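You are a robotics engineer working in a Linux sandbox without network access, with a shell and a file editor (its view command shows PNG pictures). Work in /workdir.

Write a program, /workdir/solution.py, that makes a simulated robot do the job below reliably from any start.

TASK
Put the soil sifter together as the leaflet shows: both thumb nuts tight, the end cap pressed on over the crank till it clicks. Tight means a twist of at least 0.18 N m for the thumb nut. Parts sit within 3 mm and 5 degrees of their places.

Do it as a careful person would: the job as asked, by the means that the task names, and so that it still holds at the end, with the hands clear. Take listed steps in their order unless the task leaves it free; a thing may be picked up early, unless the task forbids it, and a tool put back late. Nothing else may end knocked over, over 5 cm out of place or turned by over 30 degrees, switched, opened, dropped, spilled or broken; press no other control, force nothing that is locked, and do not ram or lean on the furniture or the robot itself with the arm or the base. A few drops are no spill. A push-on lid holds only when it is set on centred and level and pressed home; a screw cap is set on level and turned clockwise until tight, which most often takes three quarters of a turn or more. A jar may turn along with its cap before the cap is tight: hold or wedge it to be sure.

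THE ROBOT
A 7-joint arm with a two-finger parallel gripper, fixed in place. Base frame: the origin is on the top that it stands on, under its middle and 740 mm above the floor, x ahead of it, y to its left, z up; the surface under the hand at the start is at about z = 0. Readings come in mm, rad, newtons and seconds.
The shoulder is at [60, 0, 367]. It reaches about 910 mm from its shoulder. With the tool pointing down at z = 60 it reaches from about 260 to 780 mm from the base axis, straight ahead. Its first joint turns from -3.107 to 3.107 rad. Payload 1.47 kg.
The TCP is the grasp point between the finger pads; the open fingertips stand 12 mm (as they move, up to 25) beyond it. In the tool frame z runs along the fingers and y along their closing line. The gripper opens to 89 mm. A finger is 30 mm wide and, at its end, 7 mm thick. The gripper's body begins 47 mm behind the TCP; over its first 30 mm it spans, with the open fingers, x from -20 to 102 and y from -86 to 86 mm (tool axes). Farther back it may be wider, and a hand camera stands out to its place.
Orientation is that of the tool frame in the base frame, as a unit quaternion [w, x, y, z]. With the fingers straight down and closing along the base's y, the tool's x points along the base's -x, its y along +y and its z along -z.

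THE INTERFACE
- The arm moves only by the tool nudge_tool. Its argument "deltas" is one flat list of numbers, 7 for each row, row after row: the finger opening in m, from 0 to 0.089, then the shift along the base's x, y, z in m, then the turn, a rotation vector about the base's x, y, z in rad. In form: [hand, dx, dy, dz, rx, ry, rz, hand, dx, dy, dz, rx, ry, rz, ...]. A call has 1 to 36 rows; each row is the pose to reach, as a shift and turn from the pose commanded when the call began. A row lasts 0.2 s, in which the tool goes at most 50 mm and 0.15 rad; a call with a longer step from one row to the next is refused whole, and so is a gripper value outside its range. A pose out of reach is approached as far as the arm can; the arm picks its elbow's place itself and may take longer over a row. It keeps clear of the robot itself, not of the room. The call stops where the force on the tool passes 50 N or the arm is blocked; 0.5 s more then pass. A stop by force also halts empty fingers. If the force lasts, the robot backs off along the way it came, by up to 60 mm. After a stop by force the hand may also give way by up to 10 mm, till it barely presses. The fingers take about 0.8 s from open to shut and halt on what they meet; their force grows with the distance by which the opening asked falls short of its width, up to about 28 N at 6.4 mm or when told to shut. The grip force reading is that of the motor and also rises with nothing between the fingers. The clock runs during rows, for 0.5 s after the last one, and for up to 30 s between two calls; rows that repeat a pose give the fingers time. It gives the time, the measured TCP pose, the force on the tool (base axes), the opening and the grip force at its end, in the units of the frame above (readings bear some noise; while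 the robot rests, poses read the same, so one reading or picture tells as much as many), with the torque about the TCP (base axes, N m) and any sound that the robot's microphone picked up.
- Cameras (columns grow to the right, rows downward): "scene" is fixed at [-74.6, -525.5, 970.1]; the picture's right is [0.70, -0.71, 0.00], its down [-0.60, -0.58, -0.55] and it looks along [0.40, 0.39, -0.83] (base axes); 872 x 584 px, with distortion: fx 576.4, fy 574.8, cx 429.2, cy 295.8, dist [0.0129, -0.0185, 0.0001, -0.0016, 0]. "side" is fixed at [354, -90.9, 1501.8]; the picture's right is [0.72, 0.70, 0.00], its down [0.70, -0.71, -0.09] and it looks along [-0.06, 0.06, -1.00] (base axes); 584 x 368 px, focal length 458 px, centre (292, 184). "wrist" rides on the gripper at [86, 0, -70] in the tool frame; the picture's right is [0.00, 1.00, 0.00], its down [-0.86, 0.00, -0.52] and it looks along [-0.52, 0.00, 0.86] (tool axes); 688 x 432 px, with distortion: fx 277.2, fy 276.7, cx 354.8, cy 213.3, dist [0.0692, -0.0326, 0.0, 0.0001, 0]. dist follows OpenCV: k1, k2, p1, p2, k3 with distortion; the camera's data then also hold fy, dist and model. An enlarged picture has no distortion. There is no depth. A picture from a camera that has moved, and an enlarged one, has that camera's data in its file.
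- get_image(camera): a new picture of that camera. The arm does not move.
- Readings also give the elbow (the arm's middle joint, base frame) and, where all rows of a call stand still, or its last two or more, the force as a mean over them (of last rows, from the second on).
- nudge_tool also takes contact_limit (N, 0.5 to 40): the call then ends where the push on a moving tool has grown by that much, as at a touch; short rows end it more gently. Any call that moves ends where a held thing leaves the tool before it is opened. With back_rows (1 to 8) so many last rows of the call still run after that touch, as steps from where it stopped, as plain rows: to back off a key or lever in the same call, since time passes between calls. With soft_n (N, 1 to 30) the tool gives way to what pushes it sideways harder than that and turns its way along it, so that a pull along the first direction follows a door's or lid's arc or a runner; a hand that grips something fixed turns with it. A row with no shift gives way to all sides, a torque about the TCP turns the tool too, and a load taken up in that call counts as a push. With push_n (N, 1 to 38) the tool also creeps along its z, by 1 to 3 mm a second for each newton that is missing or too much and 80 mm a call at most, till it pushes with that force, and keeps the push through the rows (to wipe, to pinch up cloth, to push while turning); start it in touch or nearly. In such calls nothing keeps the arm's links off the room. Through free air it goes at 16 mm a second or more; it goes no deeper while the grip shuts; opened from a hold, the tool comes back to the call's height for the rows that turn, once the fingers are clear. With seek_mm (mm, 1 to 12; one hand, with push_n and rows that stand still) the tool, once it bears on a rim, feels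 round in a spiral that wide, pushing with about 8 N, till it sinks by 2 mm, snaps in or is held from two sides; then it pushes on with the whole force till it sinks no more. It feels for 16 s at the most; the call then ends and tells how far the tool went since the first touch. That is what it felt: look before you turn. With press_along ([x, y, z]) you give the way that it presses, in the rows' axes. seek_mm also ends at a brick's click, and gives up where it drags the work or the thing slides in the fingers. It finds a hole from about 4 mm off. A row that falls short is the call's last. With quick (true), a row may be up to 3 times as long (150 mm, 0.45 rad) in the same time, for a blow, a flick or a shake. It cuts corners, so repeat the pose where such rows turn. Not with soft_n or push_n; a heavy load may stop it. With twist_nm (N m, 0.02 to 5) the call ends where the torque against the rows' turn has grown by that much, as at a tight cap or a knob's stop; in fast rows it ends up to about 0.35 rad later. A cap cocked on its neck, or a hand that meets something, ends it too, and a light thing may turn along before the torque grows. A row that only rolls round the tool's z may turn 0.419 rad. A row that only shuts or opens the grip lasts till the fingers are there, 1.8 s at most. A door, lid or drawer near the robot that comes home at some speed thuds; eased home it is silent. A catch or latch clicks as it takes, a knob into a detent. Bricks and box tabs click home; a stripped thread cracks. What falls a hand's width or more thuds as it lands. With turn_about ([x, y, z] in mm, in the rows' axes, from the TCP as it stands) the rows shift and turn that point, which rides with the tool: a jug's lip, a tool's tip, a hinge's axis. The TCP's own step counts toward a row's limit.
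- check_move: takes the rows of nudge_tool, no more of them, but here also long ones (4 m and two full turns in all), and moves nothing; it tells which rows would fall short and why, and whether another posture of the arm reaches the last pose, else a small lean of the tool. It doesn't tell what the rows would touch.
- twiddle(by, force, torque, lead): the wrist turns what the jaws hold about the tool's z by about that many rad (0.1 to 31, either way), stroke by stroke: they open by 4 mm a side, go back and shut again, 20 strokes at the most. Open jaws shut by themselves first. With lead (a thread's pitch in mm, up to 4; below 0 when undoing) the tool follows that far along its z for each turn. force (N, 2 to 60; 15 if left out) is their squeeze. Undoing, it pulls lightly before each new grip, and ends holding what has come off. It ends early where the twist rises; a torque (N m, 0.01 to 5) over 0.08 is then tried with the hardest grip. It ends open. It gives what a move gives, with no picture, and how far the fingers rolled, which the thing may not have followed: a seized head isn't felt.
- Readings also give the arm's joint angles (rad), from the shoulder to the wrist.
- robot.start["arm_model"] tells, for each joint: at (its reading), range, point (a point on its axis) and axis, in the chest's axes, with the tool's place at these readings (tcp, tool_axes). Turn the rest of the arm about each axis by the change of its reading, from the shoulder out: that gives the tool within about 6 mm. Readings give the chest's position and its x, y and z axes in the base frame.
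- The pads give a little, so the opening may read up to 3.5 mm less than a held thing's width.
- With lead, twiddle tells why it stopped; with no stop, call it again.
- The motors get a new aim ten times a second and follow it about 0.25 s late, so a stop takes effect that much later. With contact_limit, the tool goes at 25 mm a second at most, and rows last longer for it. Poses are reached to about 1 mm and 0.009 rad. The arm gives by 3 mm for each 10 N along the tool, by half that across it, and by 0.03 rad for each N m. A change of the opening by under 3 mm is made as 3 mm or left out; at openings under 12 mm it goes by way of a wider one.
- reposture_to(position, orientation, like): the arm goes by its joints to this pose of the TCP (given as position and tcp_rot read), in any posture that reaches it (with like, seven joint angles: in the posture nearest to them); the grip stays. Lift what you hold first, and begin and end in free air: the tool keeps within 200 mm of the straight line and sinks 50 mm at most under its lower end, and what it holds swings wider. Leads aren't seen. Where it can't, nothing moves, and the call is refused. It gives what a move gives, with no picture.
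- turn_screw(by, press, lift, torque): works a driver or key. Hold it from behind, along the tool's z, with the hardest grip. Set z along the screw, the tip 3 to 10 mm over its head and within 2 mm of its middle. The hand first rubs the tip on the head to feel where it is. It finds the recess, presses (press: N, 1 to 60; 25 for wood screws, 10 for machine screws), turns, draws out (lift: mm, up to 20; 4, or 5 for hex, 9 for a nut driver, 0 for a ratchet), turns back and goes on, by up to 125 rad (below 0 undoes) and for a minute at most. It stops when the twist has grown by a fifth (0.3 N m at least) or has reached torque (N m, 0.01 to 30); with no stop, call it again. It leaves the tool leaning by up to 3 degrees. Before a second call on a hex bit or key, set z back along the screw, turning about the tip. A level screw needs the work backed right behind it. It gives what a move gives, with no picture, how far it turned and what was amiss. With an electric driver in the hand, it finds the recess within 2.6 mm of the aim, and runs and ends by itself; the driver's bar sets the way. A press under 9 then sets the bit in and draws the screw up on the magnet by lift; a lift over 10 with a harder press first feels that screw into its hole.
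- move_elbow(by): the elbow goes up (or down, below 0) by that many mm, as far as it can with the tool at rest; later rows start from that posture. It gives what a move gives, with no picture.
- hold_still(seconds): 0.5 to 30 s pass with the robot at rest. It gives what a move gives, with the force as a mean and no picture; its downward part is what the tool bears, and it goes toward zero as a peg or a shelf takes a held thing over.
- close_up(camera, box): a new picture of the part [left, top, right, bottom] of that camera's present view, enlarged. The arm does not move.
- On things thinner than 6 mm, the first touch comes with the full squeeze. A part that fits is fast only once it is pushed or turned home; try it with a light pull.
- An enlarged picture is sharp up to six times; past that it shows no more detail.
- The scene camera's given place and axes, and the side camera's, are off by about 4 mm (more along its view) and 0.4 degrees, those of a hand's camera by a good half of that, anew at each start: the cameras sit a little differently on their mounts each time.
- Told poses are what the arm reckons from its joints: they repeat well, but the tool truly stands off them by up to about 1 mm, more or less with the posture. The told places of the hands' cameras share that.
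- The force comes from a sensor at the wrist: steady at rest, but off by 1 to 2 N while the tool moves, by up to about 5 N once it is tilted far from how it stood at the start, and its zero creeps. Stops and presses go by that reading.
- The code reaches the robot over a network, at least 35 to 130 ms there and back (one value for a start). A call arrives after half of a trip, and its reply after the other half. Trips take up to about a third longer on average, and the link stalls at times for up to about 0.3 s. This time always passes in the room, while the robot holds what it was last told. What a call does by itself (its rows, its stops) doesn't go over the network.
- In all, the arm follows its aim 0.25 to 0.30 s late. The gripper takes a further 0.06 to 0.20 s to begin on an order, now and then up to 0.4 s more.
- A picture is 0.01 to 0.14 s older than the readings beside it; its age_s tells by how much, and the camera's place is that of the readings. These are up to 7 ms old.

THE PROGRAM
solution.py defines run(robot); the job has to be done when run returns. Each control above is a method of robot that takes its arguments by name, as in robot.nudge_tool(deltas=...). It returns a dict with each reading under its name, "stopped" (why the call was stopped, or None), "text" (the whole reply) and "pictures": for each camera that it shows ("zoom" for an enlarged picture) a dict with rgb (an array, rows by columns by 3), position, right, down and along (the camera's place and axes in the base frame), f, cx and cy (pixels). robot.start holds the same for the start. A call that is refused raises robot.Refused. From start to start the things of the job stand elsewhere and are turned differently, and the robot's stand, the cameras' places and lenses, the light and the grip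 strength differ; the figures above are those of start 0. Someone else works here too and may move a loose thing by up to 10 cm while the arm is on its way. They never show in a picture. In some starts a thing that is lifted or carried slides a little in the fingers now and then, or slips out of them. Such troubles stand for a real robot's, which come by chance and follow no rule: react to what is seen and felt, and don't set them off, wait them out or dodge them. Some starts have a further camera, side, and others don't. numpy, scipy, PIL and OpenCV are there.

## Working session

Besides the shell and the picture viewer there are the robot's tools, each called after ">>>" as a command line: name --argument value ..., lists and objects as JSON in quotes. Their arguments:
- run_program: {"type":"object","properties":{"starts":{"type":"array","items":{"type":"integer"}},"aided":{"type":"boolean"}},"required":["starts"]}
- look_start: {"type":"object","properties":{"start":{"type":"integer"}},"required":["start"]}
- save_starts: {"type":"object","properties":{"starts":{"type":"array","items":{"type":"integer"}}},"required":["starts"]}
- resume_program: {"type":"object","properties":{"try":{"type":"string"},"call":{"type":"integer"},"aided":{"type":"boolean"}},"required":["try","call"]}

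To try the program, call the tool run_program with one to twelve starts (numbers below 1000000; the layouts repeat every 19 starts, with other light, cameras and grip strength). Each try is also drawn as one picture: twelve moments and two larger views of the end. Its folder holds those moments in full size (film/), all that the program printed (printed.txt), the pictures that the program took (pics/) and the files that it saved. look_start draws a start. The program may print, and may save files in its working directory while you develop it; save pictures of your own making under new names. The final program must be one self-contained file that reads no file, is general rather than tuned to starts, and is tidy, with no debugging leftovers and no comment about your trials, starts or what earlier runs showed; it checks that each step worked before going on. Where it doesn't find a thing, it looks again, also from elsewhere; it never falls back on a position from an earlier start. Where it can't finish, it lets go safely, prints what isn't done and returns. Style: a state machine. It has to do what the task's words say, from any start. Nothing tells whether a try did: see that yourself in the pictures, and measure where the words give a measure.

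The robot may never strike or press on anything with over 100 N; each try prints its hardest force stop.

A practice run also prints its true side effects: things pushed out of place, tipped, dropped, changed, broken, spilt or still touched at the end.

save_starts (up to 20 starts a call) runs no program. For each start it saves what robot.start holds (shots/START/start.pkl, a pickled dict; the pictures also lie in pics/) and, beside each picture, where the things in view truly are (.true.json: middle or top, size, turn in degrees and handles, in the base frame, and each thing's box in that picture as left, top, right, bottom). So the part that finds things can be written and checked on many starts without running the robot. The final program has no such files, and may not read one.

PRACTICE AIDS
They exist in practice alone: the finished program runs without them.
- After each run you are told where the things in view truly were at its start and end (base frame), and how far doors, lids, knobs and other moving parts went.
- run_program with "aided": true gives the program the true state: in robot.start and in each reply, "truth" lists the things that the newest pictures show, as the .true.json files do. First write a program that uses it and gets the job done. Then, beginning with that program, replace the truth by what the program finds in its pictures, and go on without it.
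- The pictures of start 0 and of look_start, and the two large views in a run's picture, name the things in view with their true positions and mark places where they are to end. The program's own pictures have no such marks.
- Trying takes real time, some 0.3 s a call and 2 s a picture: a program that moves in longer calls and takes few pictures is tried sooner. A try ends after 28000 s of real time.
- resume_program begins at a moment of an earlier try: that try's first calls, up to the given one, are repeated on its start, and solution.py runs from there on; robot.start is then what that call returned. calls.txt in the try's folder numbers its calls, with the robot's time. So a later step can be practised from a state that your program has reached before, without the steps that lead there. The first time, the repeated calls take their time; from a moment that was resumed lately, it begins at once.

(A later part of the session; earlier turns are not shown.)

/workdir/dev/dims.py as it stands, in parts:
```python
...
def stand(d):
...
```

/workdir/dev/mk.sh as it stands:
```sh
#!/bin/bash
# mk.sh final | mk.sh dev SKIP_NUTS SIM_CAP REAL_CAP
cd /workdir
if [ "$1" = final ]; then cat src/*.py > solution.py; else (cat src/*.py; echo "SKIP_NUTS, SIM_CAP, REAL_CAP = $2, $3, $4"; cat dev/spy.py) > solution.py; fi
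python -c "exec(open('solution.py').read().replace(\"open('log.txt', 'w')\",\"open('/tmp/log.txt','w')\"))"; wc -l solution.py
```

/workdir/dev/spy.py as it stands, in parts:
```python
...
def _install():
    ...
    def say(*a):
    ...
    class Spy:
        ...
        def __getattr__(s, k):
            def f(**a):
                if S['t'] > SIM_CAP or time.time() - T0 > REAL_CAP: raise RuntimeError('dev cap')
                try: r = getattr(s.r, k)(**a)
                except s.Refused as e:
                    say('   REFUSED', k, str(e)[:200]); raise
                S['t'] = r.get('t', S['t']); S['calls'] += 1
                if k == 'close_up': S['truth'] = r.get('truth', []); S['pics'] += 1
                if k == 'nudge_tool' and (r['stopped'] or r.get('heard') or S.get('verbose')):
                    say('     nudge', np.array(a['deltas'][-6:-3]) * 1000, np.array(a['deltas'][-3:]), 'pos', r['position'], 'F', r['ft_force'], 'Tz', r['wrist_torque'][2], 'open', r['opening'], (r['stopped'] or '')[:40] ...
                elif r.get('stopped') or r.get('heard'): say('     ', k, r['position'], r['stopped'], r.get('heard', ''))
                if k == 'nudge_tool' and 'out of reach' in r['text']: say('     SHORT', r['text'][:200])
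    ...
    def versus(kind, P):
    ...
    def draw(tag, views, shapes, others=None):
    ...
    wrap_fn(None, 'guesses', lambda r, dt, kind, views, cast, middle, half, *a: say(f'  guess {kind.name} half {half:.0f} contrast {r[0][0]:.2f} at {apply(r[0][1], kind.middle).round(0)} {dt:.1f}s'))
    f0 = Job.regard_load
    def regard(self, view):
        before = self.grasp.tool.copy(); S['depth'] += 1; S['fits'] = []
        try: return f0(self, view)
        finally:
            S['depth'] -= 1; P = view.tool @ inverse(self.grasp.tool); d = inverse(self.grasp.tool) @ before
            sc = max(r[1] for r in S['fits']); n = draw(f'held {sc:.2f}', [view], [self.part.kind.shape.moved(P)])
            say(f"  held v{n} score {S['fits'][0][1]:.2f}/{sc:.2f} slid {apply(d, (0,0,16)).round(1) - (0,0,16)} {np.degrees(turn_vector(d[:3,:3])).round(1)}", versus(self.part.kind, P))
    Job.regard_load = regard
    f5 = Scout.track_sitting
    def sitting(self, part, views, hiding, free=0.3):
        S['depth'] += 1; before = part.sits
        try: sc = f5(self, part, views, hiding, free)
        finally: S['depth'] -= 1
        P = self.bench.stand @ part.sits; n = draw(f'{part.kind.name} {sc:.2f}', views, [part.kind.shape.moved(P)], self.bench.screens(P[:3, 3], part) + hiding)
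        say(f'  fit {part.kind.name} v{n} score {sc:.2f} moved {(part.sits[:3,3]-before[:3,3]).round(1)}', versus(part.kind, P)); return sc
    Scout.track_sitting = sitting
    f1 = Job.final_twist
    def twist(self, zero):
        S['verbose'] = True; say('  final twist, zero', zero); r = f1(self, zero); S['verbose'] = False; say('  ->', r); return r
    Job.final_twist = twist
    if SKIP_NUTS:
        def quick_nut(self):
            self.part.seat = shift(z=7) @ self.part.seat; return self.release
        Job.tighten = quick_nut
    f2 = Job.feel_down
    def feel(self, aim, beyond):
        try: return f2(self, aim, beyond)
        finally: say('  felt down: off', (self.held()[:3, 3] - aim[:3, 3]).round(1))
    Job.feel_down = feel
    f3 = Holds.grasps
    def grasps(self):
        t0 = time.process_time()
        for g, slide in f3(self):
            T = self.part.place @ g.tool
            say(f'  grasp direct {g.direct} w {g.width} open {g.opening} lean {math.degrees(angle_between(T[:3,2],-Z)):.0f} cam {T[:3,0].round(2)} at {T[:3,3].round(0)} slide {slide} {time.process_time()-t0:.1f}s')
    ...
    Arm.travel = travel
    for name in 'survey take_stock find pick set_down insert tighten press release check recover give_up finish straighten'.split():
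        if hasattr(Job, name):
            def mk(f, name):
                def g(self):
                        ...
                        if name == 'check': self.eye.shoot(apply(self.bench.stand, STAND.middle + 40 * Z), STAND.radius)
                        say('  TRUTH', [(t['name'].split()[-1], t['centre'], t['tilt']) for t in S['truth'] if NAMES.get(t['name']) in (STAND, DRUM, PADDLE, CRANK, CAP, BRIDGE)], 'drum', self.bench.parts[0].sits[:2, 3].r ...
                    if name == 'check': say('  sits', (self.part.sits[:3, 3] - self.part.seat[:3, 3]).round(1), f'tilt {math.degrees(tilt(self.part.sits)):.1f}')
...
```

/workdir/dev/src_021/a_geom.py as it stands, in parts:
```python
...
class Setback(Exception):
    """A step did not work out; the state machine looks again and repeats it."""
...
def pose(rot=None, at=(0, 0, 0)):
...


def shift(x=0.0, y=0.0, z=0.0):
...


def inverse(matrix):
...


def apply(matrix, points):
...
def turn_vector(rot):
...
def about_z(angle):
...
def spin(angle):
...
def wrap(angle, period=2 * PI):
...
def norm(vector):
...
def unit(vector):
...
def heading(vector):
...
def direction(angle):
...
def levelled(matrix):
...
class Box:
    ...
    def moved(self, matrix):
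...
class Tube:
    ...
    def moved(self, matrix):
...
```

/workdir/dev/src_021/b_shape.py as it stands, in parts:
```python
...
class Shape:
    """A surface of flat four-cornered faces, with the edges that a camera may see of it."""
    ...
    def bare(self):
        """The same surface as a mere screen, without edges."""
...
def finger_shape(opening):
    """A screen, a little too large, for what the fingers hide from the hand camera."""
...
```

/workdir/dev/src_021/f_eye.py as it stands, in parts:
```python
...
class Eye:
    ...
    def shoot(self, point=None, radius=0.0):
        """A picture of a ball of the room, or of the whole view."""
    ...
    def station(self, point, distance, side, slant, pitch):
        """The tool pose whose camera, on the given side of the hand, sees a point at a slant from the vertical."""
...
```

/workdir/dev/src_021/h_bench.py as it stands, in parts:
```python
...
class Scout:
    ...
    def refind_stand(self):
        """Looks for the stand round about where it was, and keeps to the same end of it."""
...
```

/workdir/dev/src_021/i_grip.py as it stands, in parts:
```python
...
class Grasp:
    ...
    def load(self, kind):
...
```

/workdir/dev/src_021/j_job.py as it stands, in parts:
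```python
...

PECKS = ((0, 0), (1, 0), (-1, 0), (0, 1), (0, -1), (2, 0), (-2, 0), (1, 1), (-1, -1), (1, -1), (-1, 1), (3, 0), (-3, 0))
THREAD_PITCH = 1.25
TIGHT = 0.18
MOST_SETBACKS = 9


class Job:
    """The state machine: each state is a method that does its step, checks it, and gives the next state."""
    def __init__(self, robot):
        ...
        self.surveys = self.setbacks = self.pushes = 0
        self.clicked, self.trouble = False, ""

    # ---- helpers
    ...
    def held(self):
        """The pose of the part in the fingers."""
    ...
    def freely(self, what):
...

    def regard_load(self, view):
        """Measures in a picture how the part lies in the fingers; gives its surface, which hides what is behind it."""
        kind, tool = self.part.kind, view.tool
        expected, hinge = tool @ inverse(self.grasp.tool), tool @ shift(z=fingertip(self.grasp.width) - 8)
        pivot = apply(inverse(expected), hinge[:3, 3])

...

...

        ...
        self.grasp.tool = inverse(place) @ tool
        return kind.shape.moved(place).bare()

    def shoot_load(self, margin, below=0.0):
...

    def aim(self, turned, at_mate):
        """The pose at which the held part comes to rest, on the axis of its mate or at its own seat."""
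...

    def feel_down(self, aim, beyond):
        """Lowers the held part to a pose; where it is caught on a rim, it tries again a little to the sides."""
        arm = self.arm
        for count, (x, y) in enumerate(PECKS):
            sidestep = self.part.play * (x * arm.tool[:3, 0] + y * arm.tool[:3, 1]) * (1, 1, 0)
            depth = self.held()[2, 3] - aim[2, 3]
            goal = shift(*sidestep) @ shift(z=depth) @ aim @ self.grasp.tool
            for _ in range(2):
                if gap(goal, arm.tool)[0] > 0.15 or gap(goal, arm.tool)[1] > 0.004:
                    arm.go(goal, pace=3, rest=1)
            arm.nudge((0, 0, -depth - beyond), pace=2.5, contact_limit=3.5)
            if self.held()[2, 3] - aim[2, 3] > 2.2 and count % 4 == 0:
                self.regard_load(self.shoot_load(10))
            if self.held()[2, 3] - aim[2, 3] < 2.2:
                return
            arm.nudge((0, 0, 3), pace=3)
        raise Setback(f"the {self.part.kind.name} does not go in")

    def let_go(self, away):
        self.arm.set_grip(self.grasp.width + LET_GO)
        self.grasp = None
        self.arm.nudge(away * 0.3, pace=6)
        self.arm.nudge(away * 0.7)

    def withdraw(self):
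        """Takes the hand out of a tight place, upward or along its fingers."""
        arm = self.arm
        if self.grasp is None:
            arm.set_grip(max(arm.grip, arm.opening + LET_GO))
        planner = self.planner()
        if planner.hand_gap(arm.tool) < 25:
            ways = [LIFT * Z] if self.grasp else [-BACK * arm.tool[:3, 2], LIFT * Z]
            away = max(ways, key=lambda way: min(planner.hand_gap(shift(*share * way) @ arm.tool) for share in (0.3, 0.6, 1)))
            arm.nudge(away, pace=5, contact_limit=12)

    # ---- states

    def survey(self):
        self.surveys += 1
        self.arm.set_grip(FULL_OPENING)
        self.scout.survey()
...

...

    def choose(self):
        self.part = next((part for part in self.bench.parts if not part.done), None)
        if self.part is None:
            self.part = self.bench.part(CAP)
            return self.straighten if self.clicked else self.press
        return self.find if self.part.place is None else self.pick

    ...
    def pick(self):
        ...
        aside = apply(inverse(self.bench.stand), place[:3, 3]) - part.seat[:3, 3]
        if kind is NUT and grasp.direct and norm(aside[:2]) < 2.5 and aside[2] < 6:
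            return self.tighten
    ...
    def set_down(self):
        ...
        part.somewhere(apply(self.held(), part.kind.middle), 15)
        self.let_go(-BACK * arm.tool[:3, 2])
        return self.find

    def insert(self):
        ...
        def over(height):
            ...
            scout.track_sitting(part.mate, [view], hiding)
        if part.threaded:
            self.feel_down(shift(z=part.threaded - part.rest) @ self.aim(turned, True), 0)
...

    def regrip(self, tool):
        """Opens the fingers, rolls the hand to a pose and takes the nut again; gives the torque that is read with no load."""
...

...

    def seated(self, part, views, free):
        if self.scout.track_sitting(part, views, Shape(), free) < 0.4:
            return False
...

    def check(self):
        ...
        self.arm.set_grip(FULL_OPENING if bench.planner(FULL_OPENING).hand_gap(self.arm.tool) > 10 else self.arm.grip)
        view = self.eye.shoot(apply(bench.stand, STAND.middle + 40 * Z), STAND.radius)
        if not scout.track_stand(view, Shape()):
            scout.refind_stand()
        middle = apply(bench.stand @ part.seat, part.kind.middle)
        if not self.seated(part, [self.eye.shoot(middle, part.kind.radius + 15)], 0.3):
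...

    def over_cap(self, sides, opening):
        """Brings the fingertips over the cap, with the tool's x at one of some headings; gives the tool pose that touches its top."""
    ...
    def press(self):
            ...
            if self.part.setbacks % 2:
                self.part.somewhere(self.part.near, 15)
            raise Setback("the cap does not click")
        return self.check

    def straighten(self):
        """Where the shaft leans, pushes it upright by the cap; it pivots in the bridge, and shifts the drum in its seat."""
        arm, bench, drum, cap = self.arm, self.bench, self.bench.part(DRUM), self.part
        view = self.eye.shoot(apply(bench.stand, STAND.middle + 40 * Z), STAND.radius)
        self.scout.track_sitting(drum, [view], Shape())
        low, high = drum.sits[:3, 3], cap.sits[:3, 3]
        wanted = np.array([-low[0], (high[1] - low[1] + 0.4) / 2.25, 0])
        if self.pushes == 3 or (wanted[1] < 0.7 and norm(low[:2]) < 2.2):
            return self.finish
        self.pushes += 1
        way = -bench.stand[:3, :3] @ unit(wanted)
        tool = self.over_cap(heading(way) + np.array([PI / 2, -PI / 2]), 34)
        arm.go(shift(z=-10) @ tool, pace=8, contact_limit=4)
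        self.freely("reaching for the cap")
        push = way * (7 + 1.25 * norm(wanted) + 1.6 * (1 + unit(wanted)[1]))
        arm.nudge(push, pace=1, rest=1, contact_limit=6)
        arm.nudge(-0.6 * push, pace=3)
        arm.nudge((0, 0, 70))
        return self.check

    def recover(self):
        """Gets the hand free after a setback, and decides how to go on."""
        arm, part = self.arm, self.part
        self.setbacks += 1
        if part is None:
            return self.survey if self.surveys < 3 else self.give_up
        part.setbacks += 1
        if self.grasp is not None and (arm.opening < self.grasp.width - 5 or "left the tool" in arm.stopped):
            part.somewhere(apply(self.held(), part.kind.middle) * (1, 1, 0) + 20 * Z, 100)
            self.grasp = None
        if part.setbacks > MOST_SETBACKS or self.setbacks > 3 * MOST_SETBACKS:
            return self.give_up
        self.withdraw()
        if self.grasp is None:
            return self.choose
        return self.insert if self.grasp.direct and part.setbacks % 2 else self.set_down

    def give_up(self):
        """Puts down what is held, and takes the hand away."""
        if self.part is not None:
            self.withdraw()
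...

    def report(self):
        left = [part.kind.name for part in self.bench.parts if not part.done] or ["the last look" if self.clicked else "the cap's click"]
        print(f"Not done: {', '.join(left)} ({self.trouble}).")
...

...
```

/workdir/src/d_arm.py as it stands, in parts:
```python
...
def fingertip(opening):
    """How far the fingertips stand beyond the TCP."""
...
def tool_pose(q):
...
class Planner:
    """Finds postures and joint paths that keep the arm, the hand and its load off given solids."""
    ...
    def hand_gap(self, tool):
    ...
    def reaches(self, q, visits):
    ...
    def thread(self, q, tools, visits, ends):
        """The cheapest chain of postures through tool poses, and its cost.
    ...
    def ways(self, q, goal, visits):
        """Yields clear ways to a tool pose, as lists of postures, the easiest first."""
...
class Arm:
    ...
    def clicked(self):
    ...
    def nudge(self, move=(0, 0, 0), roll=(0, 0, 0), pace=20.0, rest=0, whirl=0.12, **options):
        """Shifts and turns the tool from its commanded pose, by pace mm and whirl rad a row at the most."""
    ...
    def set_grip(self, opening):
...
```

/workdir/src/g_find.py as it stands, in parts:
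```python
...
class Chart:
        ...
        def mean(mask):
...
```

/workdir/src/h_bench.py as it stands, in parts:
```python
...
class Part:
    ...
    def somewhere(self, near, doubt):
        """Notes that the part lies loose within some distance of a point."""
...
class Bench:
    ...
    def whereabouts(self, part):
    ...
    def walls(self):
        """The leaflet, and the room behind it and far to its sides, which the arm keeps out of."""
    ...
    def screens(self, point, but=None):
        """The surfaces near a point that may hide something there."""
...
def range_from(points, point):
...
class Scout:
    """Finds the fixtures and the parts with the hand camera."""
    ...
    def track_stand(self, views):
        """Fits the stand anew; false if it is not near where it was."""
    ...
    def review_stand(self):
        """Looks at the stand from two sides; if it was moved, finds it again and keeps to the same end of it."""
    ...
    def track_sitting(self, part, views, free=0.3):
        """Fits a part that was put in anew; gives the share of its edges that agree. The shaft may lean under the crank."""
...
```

```bash
cd /workdir && cat > dev/t23.py <<'EOF'
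import pickle,glob,time,numpy as np
exec(''.join(open(f).read() for f in sorted(glob.glob('/workdir/src/*.py'))))
np.set_printoptions(precision=2,suppress=True,linewidth=160)
s=pickle.load(open('shots/57/start.pkl','rb')); q0=np.array(s['joint angles'])
class R: start=s
arm=Arm(R); eye=Eye(R,arm)
pl=Planner([box((-3000, 3000), (-3000, 3000), (0, 300))])
rng=np.random.default_rng(0); bad=0
for k in range(60):
    q2=rng.uniform(-0.08,0.08); q3=rng.uniform(-1.3,1.3)*(k%2); q4=rng.uniform(1.9,2.3)
    q=np.array([rng.uniform(-1.2,0.6)-q3,q2,q3,q4,0,PI-q4-q2,0]); q[6]=wrap(q[0]+q3+PI)
    if abs(q[6])>2.9: continue
    side=math.copysign(PI/2,q[6]); res=[]
    for o in (-1.5,-0.3,0.9):
        goal=eye.station(SHOULDER * (1, 1, 0) + 360 * direction(o), 510, o - side, 0, 0.35)
        w=next(pl.ways(q,goal,()),None); res.append(None if w is None else len(w))
    if None in res: bad+=1; print(q,tool_pose(q)[:3,3],res)
print('bad',bad)
EOF
time python dev/t23.py
```

```text
bad 0
real	0m15.559s
user	0m15.614s
sys	0m0.020s
```

```bash
cd /workdir && python - <<'EOF'
s=open('src/j_job.py').read()
def between(a,b,new):
    global s
    i=s.index(a); j=s.index(b,i); s=s[:i]+new+s[j:]
def sub(old,new):
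    global s
    assert s.count(old)==1,(old,s.count(old)); s=s.replace(old,new)
sub('''PECKS = ((0, 0), (1, 0), (-1, 0), (0, 1), (0, -1), (2, 0), (-2, 0), (1, 1), (-1, -1), (1, -1), (-1, 1), (3, 0), (-3, 0))
''','''PECKS = ((0, 0, 0), (1, 0, 0), (-1, 0, 0), (0, 0, 1), (0, 0, -1), (0, 1, 0), (0, -1, 0), (2, 0, 0), (-2, 0, 0),
         (1, 1, 0), (-1, -1, 0), (1, -1, 0), (-1, 1, 0))
''')
sub('''    def regard_load(self, view):
        """Measures in a picture how the part lies in the fingers; gives its surface, which hides what is behind it."""
        kind, tool = self.part.kind, view.tool
        expected, hinge = tool @ inverse(self.grasp.tool), tool @ shift(z=fingertip(self.grasp.width) - 8)
''','''    def regard_load(self, margin=10.0, below=0.0):
        """Takes a picture of the held part, and measures in it how the part lies in the fingers."""
        kind = self.part.kind
        view = self.eye.shoot(apply(self.held(), kind.middle) - below * Z, kind.radius + margin)
        tool = view.tool
        expected, hinge = tool @ inverse(self.grasp.tool), tool @ shift(z=fingertip(self.grasp.width) - 8)
''')
between('''        return kind.shape.moved(place).bare()
''','''    def aim(''','''        view.hand += kind.shape.moved(place).bare()
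        return view

    def regard_stand(self):
        return self.eye.shoot(apply(self.bench.stand, STAND.middle + 20 * Z), STAND.radius)

''')
between('    def feel_down(','    # ---- states','''    def feel_down(self, aim, beyond):
        """Lowers the held part to a pose; where it is caught on a rim, it tries again a little shifted or turned."""
        arm, play = self.arm, self.part.play
        for count, (x, y, twist) in enumerate(PECKS):
            sidestep = play * (x * arm.tool[:3, 0] + y * arm.tool[:3, 1]) * (1, 1, 0)
            depth = self.held()[2, 3] - aim[2, 3]
            goal = shift(*sidestep) @ shift(z=depth) @ aim @ spin(twist * play / self.part.kind.radius) @ self.grasp.tool
            for _ in range(2):
                if gap(goal, arm.tool)[0] > 0.15 or gap(goal, arm.tool)[1] > 0.004:
                    arm.go(goal, pace=3, rest=1)
            arm.nudge((0, 0, -depth - beyond), pace=2.5, contact_limit=3.5)
            if self.held()[2, 3] - aim[2, 3] > 2.2 and count % 4 == 0:
                self.regard_load()
            if self.held()[2, 3] - aim[2, 3] < 2.2:
                return
            arm.nudge((0, 0, 3), pace=3)
        raise Setback(f"the {self.part.kind.name} does not go in")

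    def let_go(self, away):
        self.grasp = None
        self.arm.set_grip(self.arm.opening + LET_GO)
        self.arm.nudge(away * 0.3, pace=6)
        self.arm.nudge(away * 0.7)

    def withdraw(self):
        """Takes the hand out of a tight place, upward or along its fingers. A part that is stuck stays behind."""
        arm = self.arm
        if self.grasp is not None and self.planner().hand_gap(arm.tool) < 25:
            arm.nudge(LIFT * Z, pace=5, contact_limit=9)
            if arm.stopped:
                arm.nudge(-3 * Z)
                self.part.somewhere(apply(self.held(), self.part.kind.middle), 15)
                self.grasp = None
        if self.grasp is None:
            if arm.grip == 0:
                arm.set_grip(arm.opening + LET_GO)
            planner = self.planner()

            def room(way):
                return min(planner.hand_gap(shift(*share * way) @ arm.tool) for share in (0.3, 0.6, 1))

            for way in sorted([-BACK * arm.tool[:3, 2], LIFT * Z], key=room, reverse=True):
                if planner.hand_gap(arm.tool) < 25:
                    arm.nudge(way, pace=5, contact_limit=9)

''')
sub('''        if kind is NUT and grasp.direct and norm(aside[:2]) < 2.5 and aside[2] < 6:''','''        if kind is NUT and grasp.direct and norm(aside[:2]) < 5 and abs(aside[2]) < 10:''')
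s=s.replace('self.regard_load(self.shoot_load(10))','self.regard_load()')
between('''        hiding = self.regard_load()
''','''        if part.threaded:''','''        hand, wide = self.regard_load().hand, self.regard_stand()
        wide.hand = hand
        if not scout.track_stand([wide]):
            return self.set_down
        if part.mate is not None:
            scout.track_sitting(part.mate, [wide])
        arm.go(over(part.hover), contact_limit=6)
        self.freely(f"lowering the {part.kind.name}")
        close, arm.heard = self.regard_load(45 if part.kind is CAP else 18, 10), ""
        scout.track_stand([wide, close])
        if part.mate is not None:
            scout.track_sitting(part.mate, [close])
''')
between('    def regrip(','    def seated(','''    def regrip(self, tool, sidestep):
        """Opens the fingers, rolls the hand to the turn and height of a pose, and takes the nut again.

        Gives the force and the twist that are read in between, with no load.
        """
        arm, width = self.arm, NUT.sites[0].width
        arm.set_grip(width + 12)
        arm.go(pose(tool[:3, :3], (*(arm.tool[:2, 3] + sidestep[:2]), tool[2, 3])), whirl=0.4, quick=True)
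        zeros = arm.force, arm.torque[2]
        arm.set_grip(0)
        if not -4 < arm.opening - width < 2:
            raise Setback("the nut is not on its stud")
        return zeros

    def final_twist(self, zero):
        """Turns the nut on in small steps; true once the twist is well over what counts as tight."""
        twists = []
        for _ in range(16):
            self.arm.nudge(roll=(0, 0, -0.04 if twists and twists[-1] > 0.1 else -0.07), rest=1)
            twists.append(self.arm.torque[2] - zero)
            if len(twists) > 3 and np.mean(twists[-4:]) > TIGHT + 0.1:
                return True
        return np.mean(twists[-8:]) > TIGHT + 0.03

    def swing_room(self, upright):
        """How far the hand may roll from a pose on the nut, onward and backward."""
        planner, counts = Planner([TABLE] + self.bench.walls(), NUT.sites[0].width + LET_GO), []
        for sign in (1, -1):
            steps = [upright @ spin(sign * count * PI / 6) for count in range(1, 6 - sum(counts))]
            clear = itertools.takewhile(lambda tool: planner.hand_gap(tool) > 1.5 and planner.reaches(self.arm.q, [tool]), steps)
            counts.append(len(list(clear)))
        return np.array(counts) * PI / 6

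    def tighten(self):
        """Screws the nut down stroke by stroke; the hand gives way sideways, so that it does not drag the stand."""
        arm, part, nut = self.arm, self.part, self.held()[:3, 3]
        upright = pose(about_z(heading(arm.tool[:3, 0])) @ DOWN, (*nut[:2], 3.5 + fingertip(self.grasp.width)))
        lead, lowest, self.grasp = THREAD_PITCH / (2 * PI), (self.bench.stand @ part.seat)[2, 3], None
        part.somewhere(nut + NUT.middle, 15)
        ahead, back = self.swing_room(shift(z=nut[2]) @ upright)
        stroke = ahead + back
        if stroke < 1:
            part.failed.append(arm.tool)
            raise Setback("there is no room to turn the nut")
        arm.nudge((0, 0, -0.4), (0, 0, -ahead), turn_about=(nut - arm.tool[:3, 3]).tolist(), twist_nm=0.2)
        sidestep, finals = nut - arm.tool[:3, 3], 0
        for turned in np.arange(ahead, 9 * 2 * PI, stroke):
            begin = shift(z=max(lowest, nut[2] - lead * turned)) @ upright @ spin(-back)
            zero = self.regrip(begin, sidestep)[0]
            pull = arm.force - zero
            arm.nudge((0, 0, -lead * stroke), (0, 0, -stroke), whirl=0.14, twist_nm=0.2)
            sidestep = np.clip(0.12 * (pull + arm.force - zero), -1.5, 1.5)
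            if arm.stopped:
                if self.final_twist(self.regrip(begin, sidestep)[1]):
                    part.sits = part.seat
                    self.let_go(LIFT * Z)
                    return self.check
                sidestep, finals = np.zeros(3), finals + 1
                if finals == 3:
                    break
        raise Setback("the nut does not get tight")

    def release(self):
        part = self.part
        part.sits = inverse(self.bench.stand) @ levelled(self.held())
        part.sits[2, 3] = part.seat[2, 3]
        self.let_go((part.hover + 45 - part.seat[2, 3]) * Z)
        return self.check

''')
sub('self.scout.track_sitting(part, views, Shape(), free)','self.scout.track_sitting(part, views, free)')
sub('''        view = self.eye.shoot(apply(bench.stand, STAND.middle + 40 * Z), STAND.radius)
        if not scout.track_stand(view, Shape()):
            scout.refind_stand()
''','''        if not scout.track_stand([self.regard_stand()]):
            scout.review_stand()
''')
sub('self.part.somewhere(self.part.near, 15)\n            raise Setback("the cap does not click")','self.part.somewhere(self.bench.whereabouts(self.part), 15)\n            raise Setback("the cap does not click")')
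between('    def straighten(','    def give_up(','''    def straighten(self):
        """Where the shaft leans, pushes it upright by the cap; it pivots in the bridge, and shifts the drum in its seat."""
        arm, bench, drum, cap = self.arm, self.bench, self.bench.part(DRUM), self.part
        self.scout.track_sitting(drum, [self.regard_stand()])
        low, high = drum.sits[:3, 3], cap.sits[:3, 3]
        wanted = np.array([-low[0], min((high[1] - low[1] + 1.2) / 2.2, 1.8 - low[1]), 0])
        if self.pushes == MOST_PUSHES or (wanted[1] < 0.9 and norm(low[:2]) < 2.3):
            return self.finish
        self.pushes += 1
        way = -bench.stand[:3, :3] @ unit(wanted)
        tool = self.over_cap(heading(way) + np.array([PI / 2, -PI / 2]), 34)
        arm.go(shift(z=-10) @ tool, pace=8, contact_limit=4)
        self.freely("reaching for the cap")
        push = way * (7 + 1.25 * norm(wanted) + 1.6 * (1 + unit(wanted)[1]))
        for _ in range(3):
            if not arm.stopped:
                arm.go(shift(*push - 10 * Z) @ tool, pace=1, rest=1, contact_limit=6)
        arm.nudge(-0.6 * push, pace=3)
        arm.nudge((0, 0, 70))
        return self.check

    def recover(self):
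        """Gets the hand free after a setback, and decides how to go on."""
        arm, part = self.arm, self.part
        self.setbacks += 1
        if part is None:
            return self.survey if self.surveys < 3 else self.give_up
        part.setbacks += 1
        if self.grasp is not None and (arm.opening < self.grasp.width - 5 or "left the tool" in arm.stopped):
            part.somewhere(apply(self.held(), part.kind.middle) * (1, 1, 0) + 20 * Z, 100)
            self.grasp = None
        if part.setbacks > MOST_SETBACKS or self.setbacks > 3 * MOST_SETBACKS:
            return self.give_up
        self.withdraw()
        if self.grasp is None:
            return self.review if range_from(arm.tool[:3, 3], self.bench.stand[:3, 3]) < 180 else self.choose
        return self.insert if self.grasp.direct and part.setbacks % 2 else self.set_down

    def review(self):
        """Looks whether the stand is still where it was."""
        self.arm.set_grip(FULL_OPENING)
        self.scout.review_stand()
        return self.choose

''')
sub('MOST_SETBACKS = 9\n','MOST_SETBACKS = 9\nMOST_PUSHES = 4\n')
open('src/j_job.py','w').write(s)
EOF
grep -n "def insert" -A36 src/j_job.py
```

```text
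223:    def insert(self):
224-        """Carries the part over its seat, aims it by sight and lowers it by touch."""
225-        arm, bench, scout, part = self.arm, self.bench, self.scout, self.part
226-        cost, turned = Holds(bench, part).seating(self.grasp)
227-        if cost == math.inf:
228-            return self.set_down
229-
230-        def over(height):
231-            return shift(z=height - part.rest) @ self.aim(turned, True) @ self.grasp.tool
232-
233-        visits = [over(part.rest)] + ([over(part.rest) @ spin(0.9)] if part.kind is NUT else [])
234-        if not arm.travel(self.planner(), over(part.hover + 35), visits):
235-            raise Setback(f"found no way to carry the {part.kind.name}")
236-        hand, wide = self.regard_load().hand, self.regard_stand()
237-        wide.hand = hand
238-        if not scout.track_stand([wide]):
239-            return self.set_down
240-        if part.mate is not None:
241-            scout.track_sitting(part.mate, [wide])
242-        arm.go(over(part.hover), contact_limit=6)
243-        self.freely(f"lowering the {part.kind.name}")
244-        close, arm.heard = self.regard_load(45 if part.kind is CAP else 18, 10), ""
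245-        scout.track_stand([wide, close])
246-        if part.mate is not None:
247-            scout.track_sitting(part.mate, [close])
248-        if part.threaded:
249-            self.feel_down(shift(z=part.threaded - part.rest) @ self.aim(turned, True), 0)
250-        self.feel_down(self.aim(turned, not part.threaded), 3)
251-        self.clicked = part.kind is CAP and arm.clicked()
252-        return self.tighten if part.kind is NUT else self.release
253-
254-    def regrip(self, tool, sidestep):
255-        """Opens the fingers, rolls the hand to the turn and height of a pose, and takes the nut again.
256-
257-        Gives the force and the twist that are read in between, with no load.
258-        """
259-        arm, width = self.arm, NUT.sites[0].width
```

```bash
cd /workdir && python - <<'EOF'
s=open('src/j_job.py').read()
def sub(old,new):
    global s
    assert s.count(old)==1,(old,s.count(old)); s=s.replace(old,new)
sub('''        if not scout.track_stand([wide]):
            return self.set_down
''','''        self.stand_known = scout.track_stand([wide])
        if not self.stand_known:
            raise Setback("the stand is not where it was")
''')
sub('''        self.clicked, self.trouble = False, ""
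''','''        self.stand_known, self.clicked, self.trouble = True, False, ""
''')
sub('''    def choose(self):
''','''    def choose(self):
        if not self.stand_known:
            return self.review
''')
sub('''        self.let_go(-BACK * arm.tool[:3, 2])
        return self.find
''','''        self.let_go(-BACK * arm.tool[:3, 2])
        return self.choose
''')
sub('''            return self.review if range_from(arm.tool[:3, 3], self.bench.stand[:3, 3]) < 180 else self.choose
        return self.insert if self.grasp.direct and part.setbacks % 2 else self.set_down
''','''            self.stand_known &= range_from(arm.tool[:3, 3], self.bench.stand[:3, 3]) > 180
            return self.choose
        return self.insert if self.stand_known and self.grasp.direct and part.setbacks % 2 else self.set_down
''')
sub('''        self.scout.review_stand()
        return self.choose
''','''        self.scout.review_stand()
        self.stand_known = True
        return self.choose
''')
open('src/j_job.py','w').write(s)

s=open('dev/spy.py').read()
i=s.index('    f0 = Job.regard_load'); j=s.index('    f1 = Job.final_twist')
s=s[:i]+'''    f0 = Job.regard_load
    def regard(self, *a):
        before = self.grasp.tool.copy(); S['depth'] += 1; S['fits'] = []; view = None
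        try:
            view = f0(self, *a); return view
        finally:
            S['depth'] -= 1; P = self.held(); d = inverse(self.grasp.tool) @ before
            if S['fits']:
                sc = max(r[1] for r in S['fits']); n = 0
                if view is not None:
                    hand = view.hand; view.hand = finger_shape(self.arm.opening).moved(view.tool); n = draw(f'held {sc:.2f}', [view], [self.part.kind.shape.moved(P)]); view.hand = hand
                say(f"  held v{n} score {S['fits'][0][1]:.2f}/{sc:.2f} slid {apply(d, (0,0,16)).round(1) - (0,0,16)} {np.degrees(turn_vector(d[:3,:3])).round(1)}", versus(self.part.kind, P))
    Job.regard_load = regard
    f5 = Scout.track_sitting
    def sitting(self, part, views, free=0.3):
        S['depth'] += 1; before = part.sits
        try: sc = f5(self, part, views, free)
        finally: S['depth'] -= 1
        P = self.bench.stand @ part.sits; n = draw(f'{part.kind.name} {sc:.2f}', views, [part.kind.shape.moved(P)], self.bench.screens(P[:3, 3], part))
        say(f'  fit {part.kind.name} v{n} score {sc:.2f} moved {(part.sits[:3,3]-before[:3,3]).round(1)}', versus(part.kind, P)); return sc
    Scout.track_sitting = sitting
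    f6 = Scout.track_stand
    def tstand(self, views):
        S['depth'] += 1; before = self.bench.stand; S['fits'] = []
        try: ok = f6(self, views)
        finally: S['depth'] -= 1
        P = self.bench.stand; n = draw('stand', views[-1:], [STAND.shape.moved(P)])
        say(f"  fit stand v{n} score {'/'.join(f'{r[1]:.2f}' for r in S['fits'])} n{len(views)} moved {(P[:3,3]-before[:3,3]).round(1)}", versus(STAND, P)); return ok
    Scout.track_stand = tstand
    f7 = Job.regrip
    def regrip(self, tool, sidestep):
        f = self.arm.force; r = f7(self, tool, sidestep)
        say('    regrip', 'F end', f, 'side', sidestep[:2], 'pos', self.arm.tool[:3, 3], 'F shut', self.arm.force); return r
    Job.regrip = regrip
'''+s[j:]
s=s.replace("(r['stopped'] or '')[:40]","(r['stopped'] or '')[:40 if 'limit' not in (r['stopped'] or '') else 99]")
s=s.replace("finish straighten'","finish straighten review'")
s=s.replace("""[(t['name'].split()[-1], t['centre'], t['tilt']) for t in S['truth'] if NAMES.get(t['name']) in (STAND, DRUM, PADDLE, CRANK, CAP, BRIDGE)]""","""' '.join(f"{t['name'].split()[-1]} {[int(c) for c in t['centre']]} y{t['yaw']:.0f} t{t['tilt']}" for t in S['truth'] if NAMES.get(t['name']) in (STAND, DRUM, PADDLE, CRANK, CAP))""")
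s=s.replace("self.part.seat = shift(z=7) @ self.part.seat; return self.release","self.part.seat = shift(z=7) @ self.part.seat; return self.release")
open('dev/spy.py','w').write(s)
EOF
dev/mk.sh dev False 2200 4500; python -m pyflakes solution.py 2>&1 | head; sed -n '/def press/,/def straighten/p' src/j_job.py
```

```text
2236 solution.py
python3.13: No module named pyflakes
    def press(self):
        """Pushes the cap down with the shut fingertips, giving way to the sides, until it clicks."""
        arm = self.arm
        tool = self.over_cap(heading(arm.tool[:3, 0]) + AROUND[::6], 0)
        arm.go(shift(z=4) @ tool, contact_limit=4, rest=2)
        zero, way, arm.heard = arm.force, np.zeros(3), ""
        while way[2] > -36 and (arm.force - zero)[2] < 45 and not (arm.clicked() or arm.stopped and way.any()):
            step = 0.15 * (arm.force - zero) * (1, 1, 0) - 1.3 * Z
            arm.nudge(step, rest=2)
            way += step
        self.clicked = arm.clicked()
        arm.nudge(-way if not arm.stopped else 8 * Z, pace=4)
        arm.nudge((0, 0, 60))
        if not self.clicked:
            if self.part.setbacks % 2:
                self.part.somewhere(self.bench.whereabouts(self.part), 15)
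            raise Setback("the cap does not click")
        return self.check

    def straighten(self):
```

```bash
cd /workdir && python - <<'EOF'
s=open('src/j_job.py').read()
def sub(old,new):
    global s
    assert s.count(old)==1,(old,s.count(old)); s=s.replace(old,new)
sub('''                arm.nudge(-3 * Z)
''','')
sub('self.stand_known, self.clicked, self.trouble = True, False, ""','self.stand_known, self.trouble = True, ""')
sub('return self.straighten if self.clicked else self.press','return self.straighten if self.arm.clicked() else self.press')
sub('''        self.clicked = part.kind is CAP and arm.clicked()
''','')
sub('zero, way, arm.heard = arm.force, np.zeros(3), ""','zero, way = arm.force, np.zeros(3)')
sub('''        self.clicked = arm.clicked()
''','')
sub('if not self.clicked:','if not arm.clicked():')
sub('"the last look" if self.clicked else','"the last look" if self.arm.clicked() else')
open('src/j_job.py','w').write(s)
EOF
grep -n "clicked" src/*.py; dev/mk.sh dev False 2200 4500
```

```text
src/d_arm.py:311:    def clicked(self):
src/j_job.py:152:            return self.straighten if self.arm.clicked() else self.press
src/j_job.py:360:        while way[2] > -36 and (arm.force - zero)[2] < 45 and not (arm.clicked() or arm.stopped and way.any()):
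src/j_job.py:366:        if not arm.clicked():
src/j_job.py:432:        left = [part.kind.name for part in self.bench.parts if not part.done] or ["the last look" if self.arm.clicked() else "the cap's click"]
src/j_job.py:438:        print("The sifter is put together: both nuts are tight and the cap has clicked on.")
2233 solution.py
```

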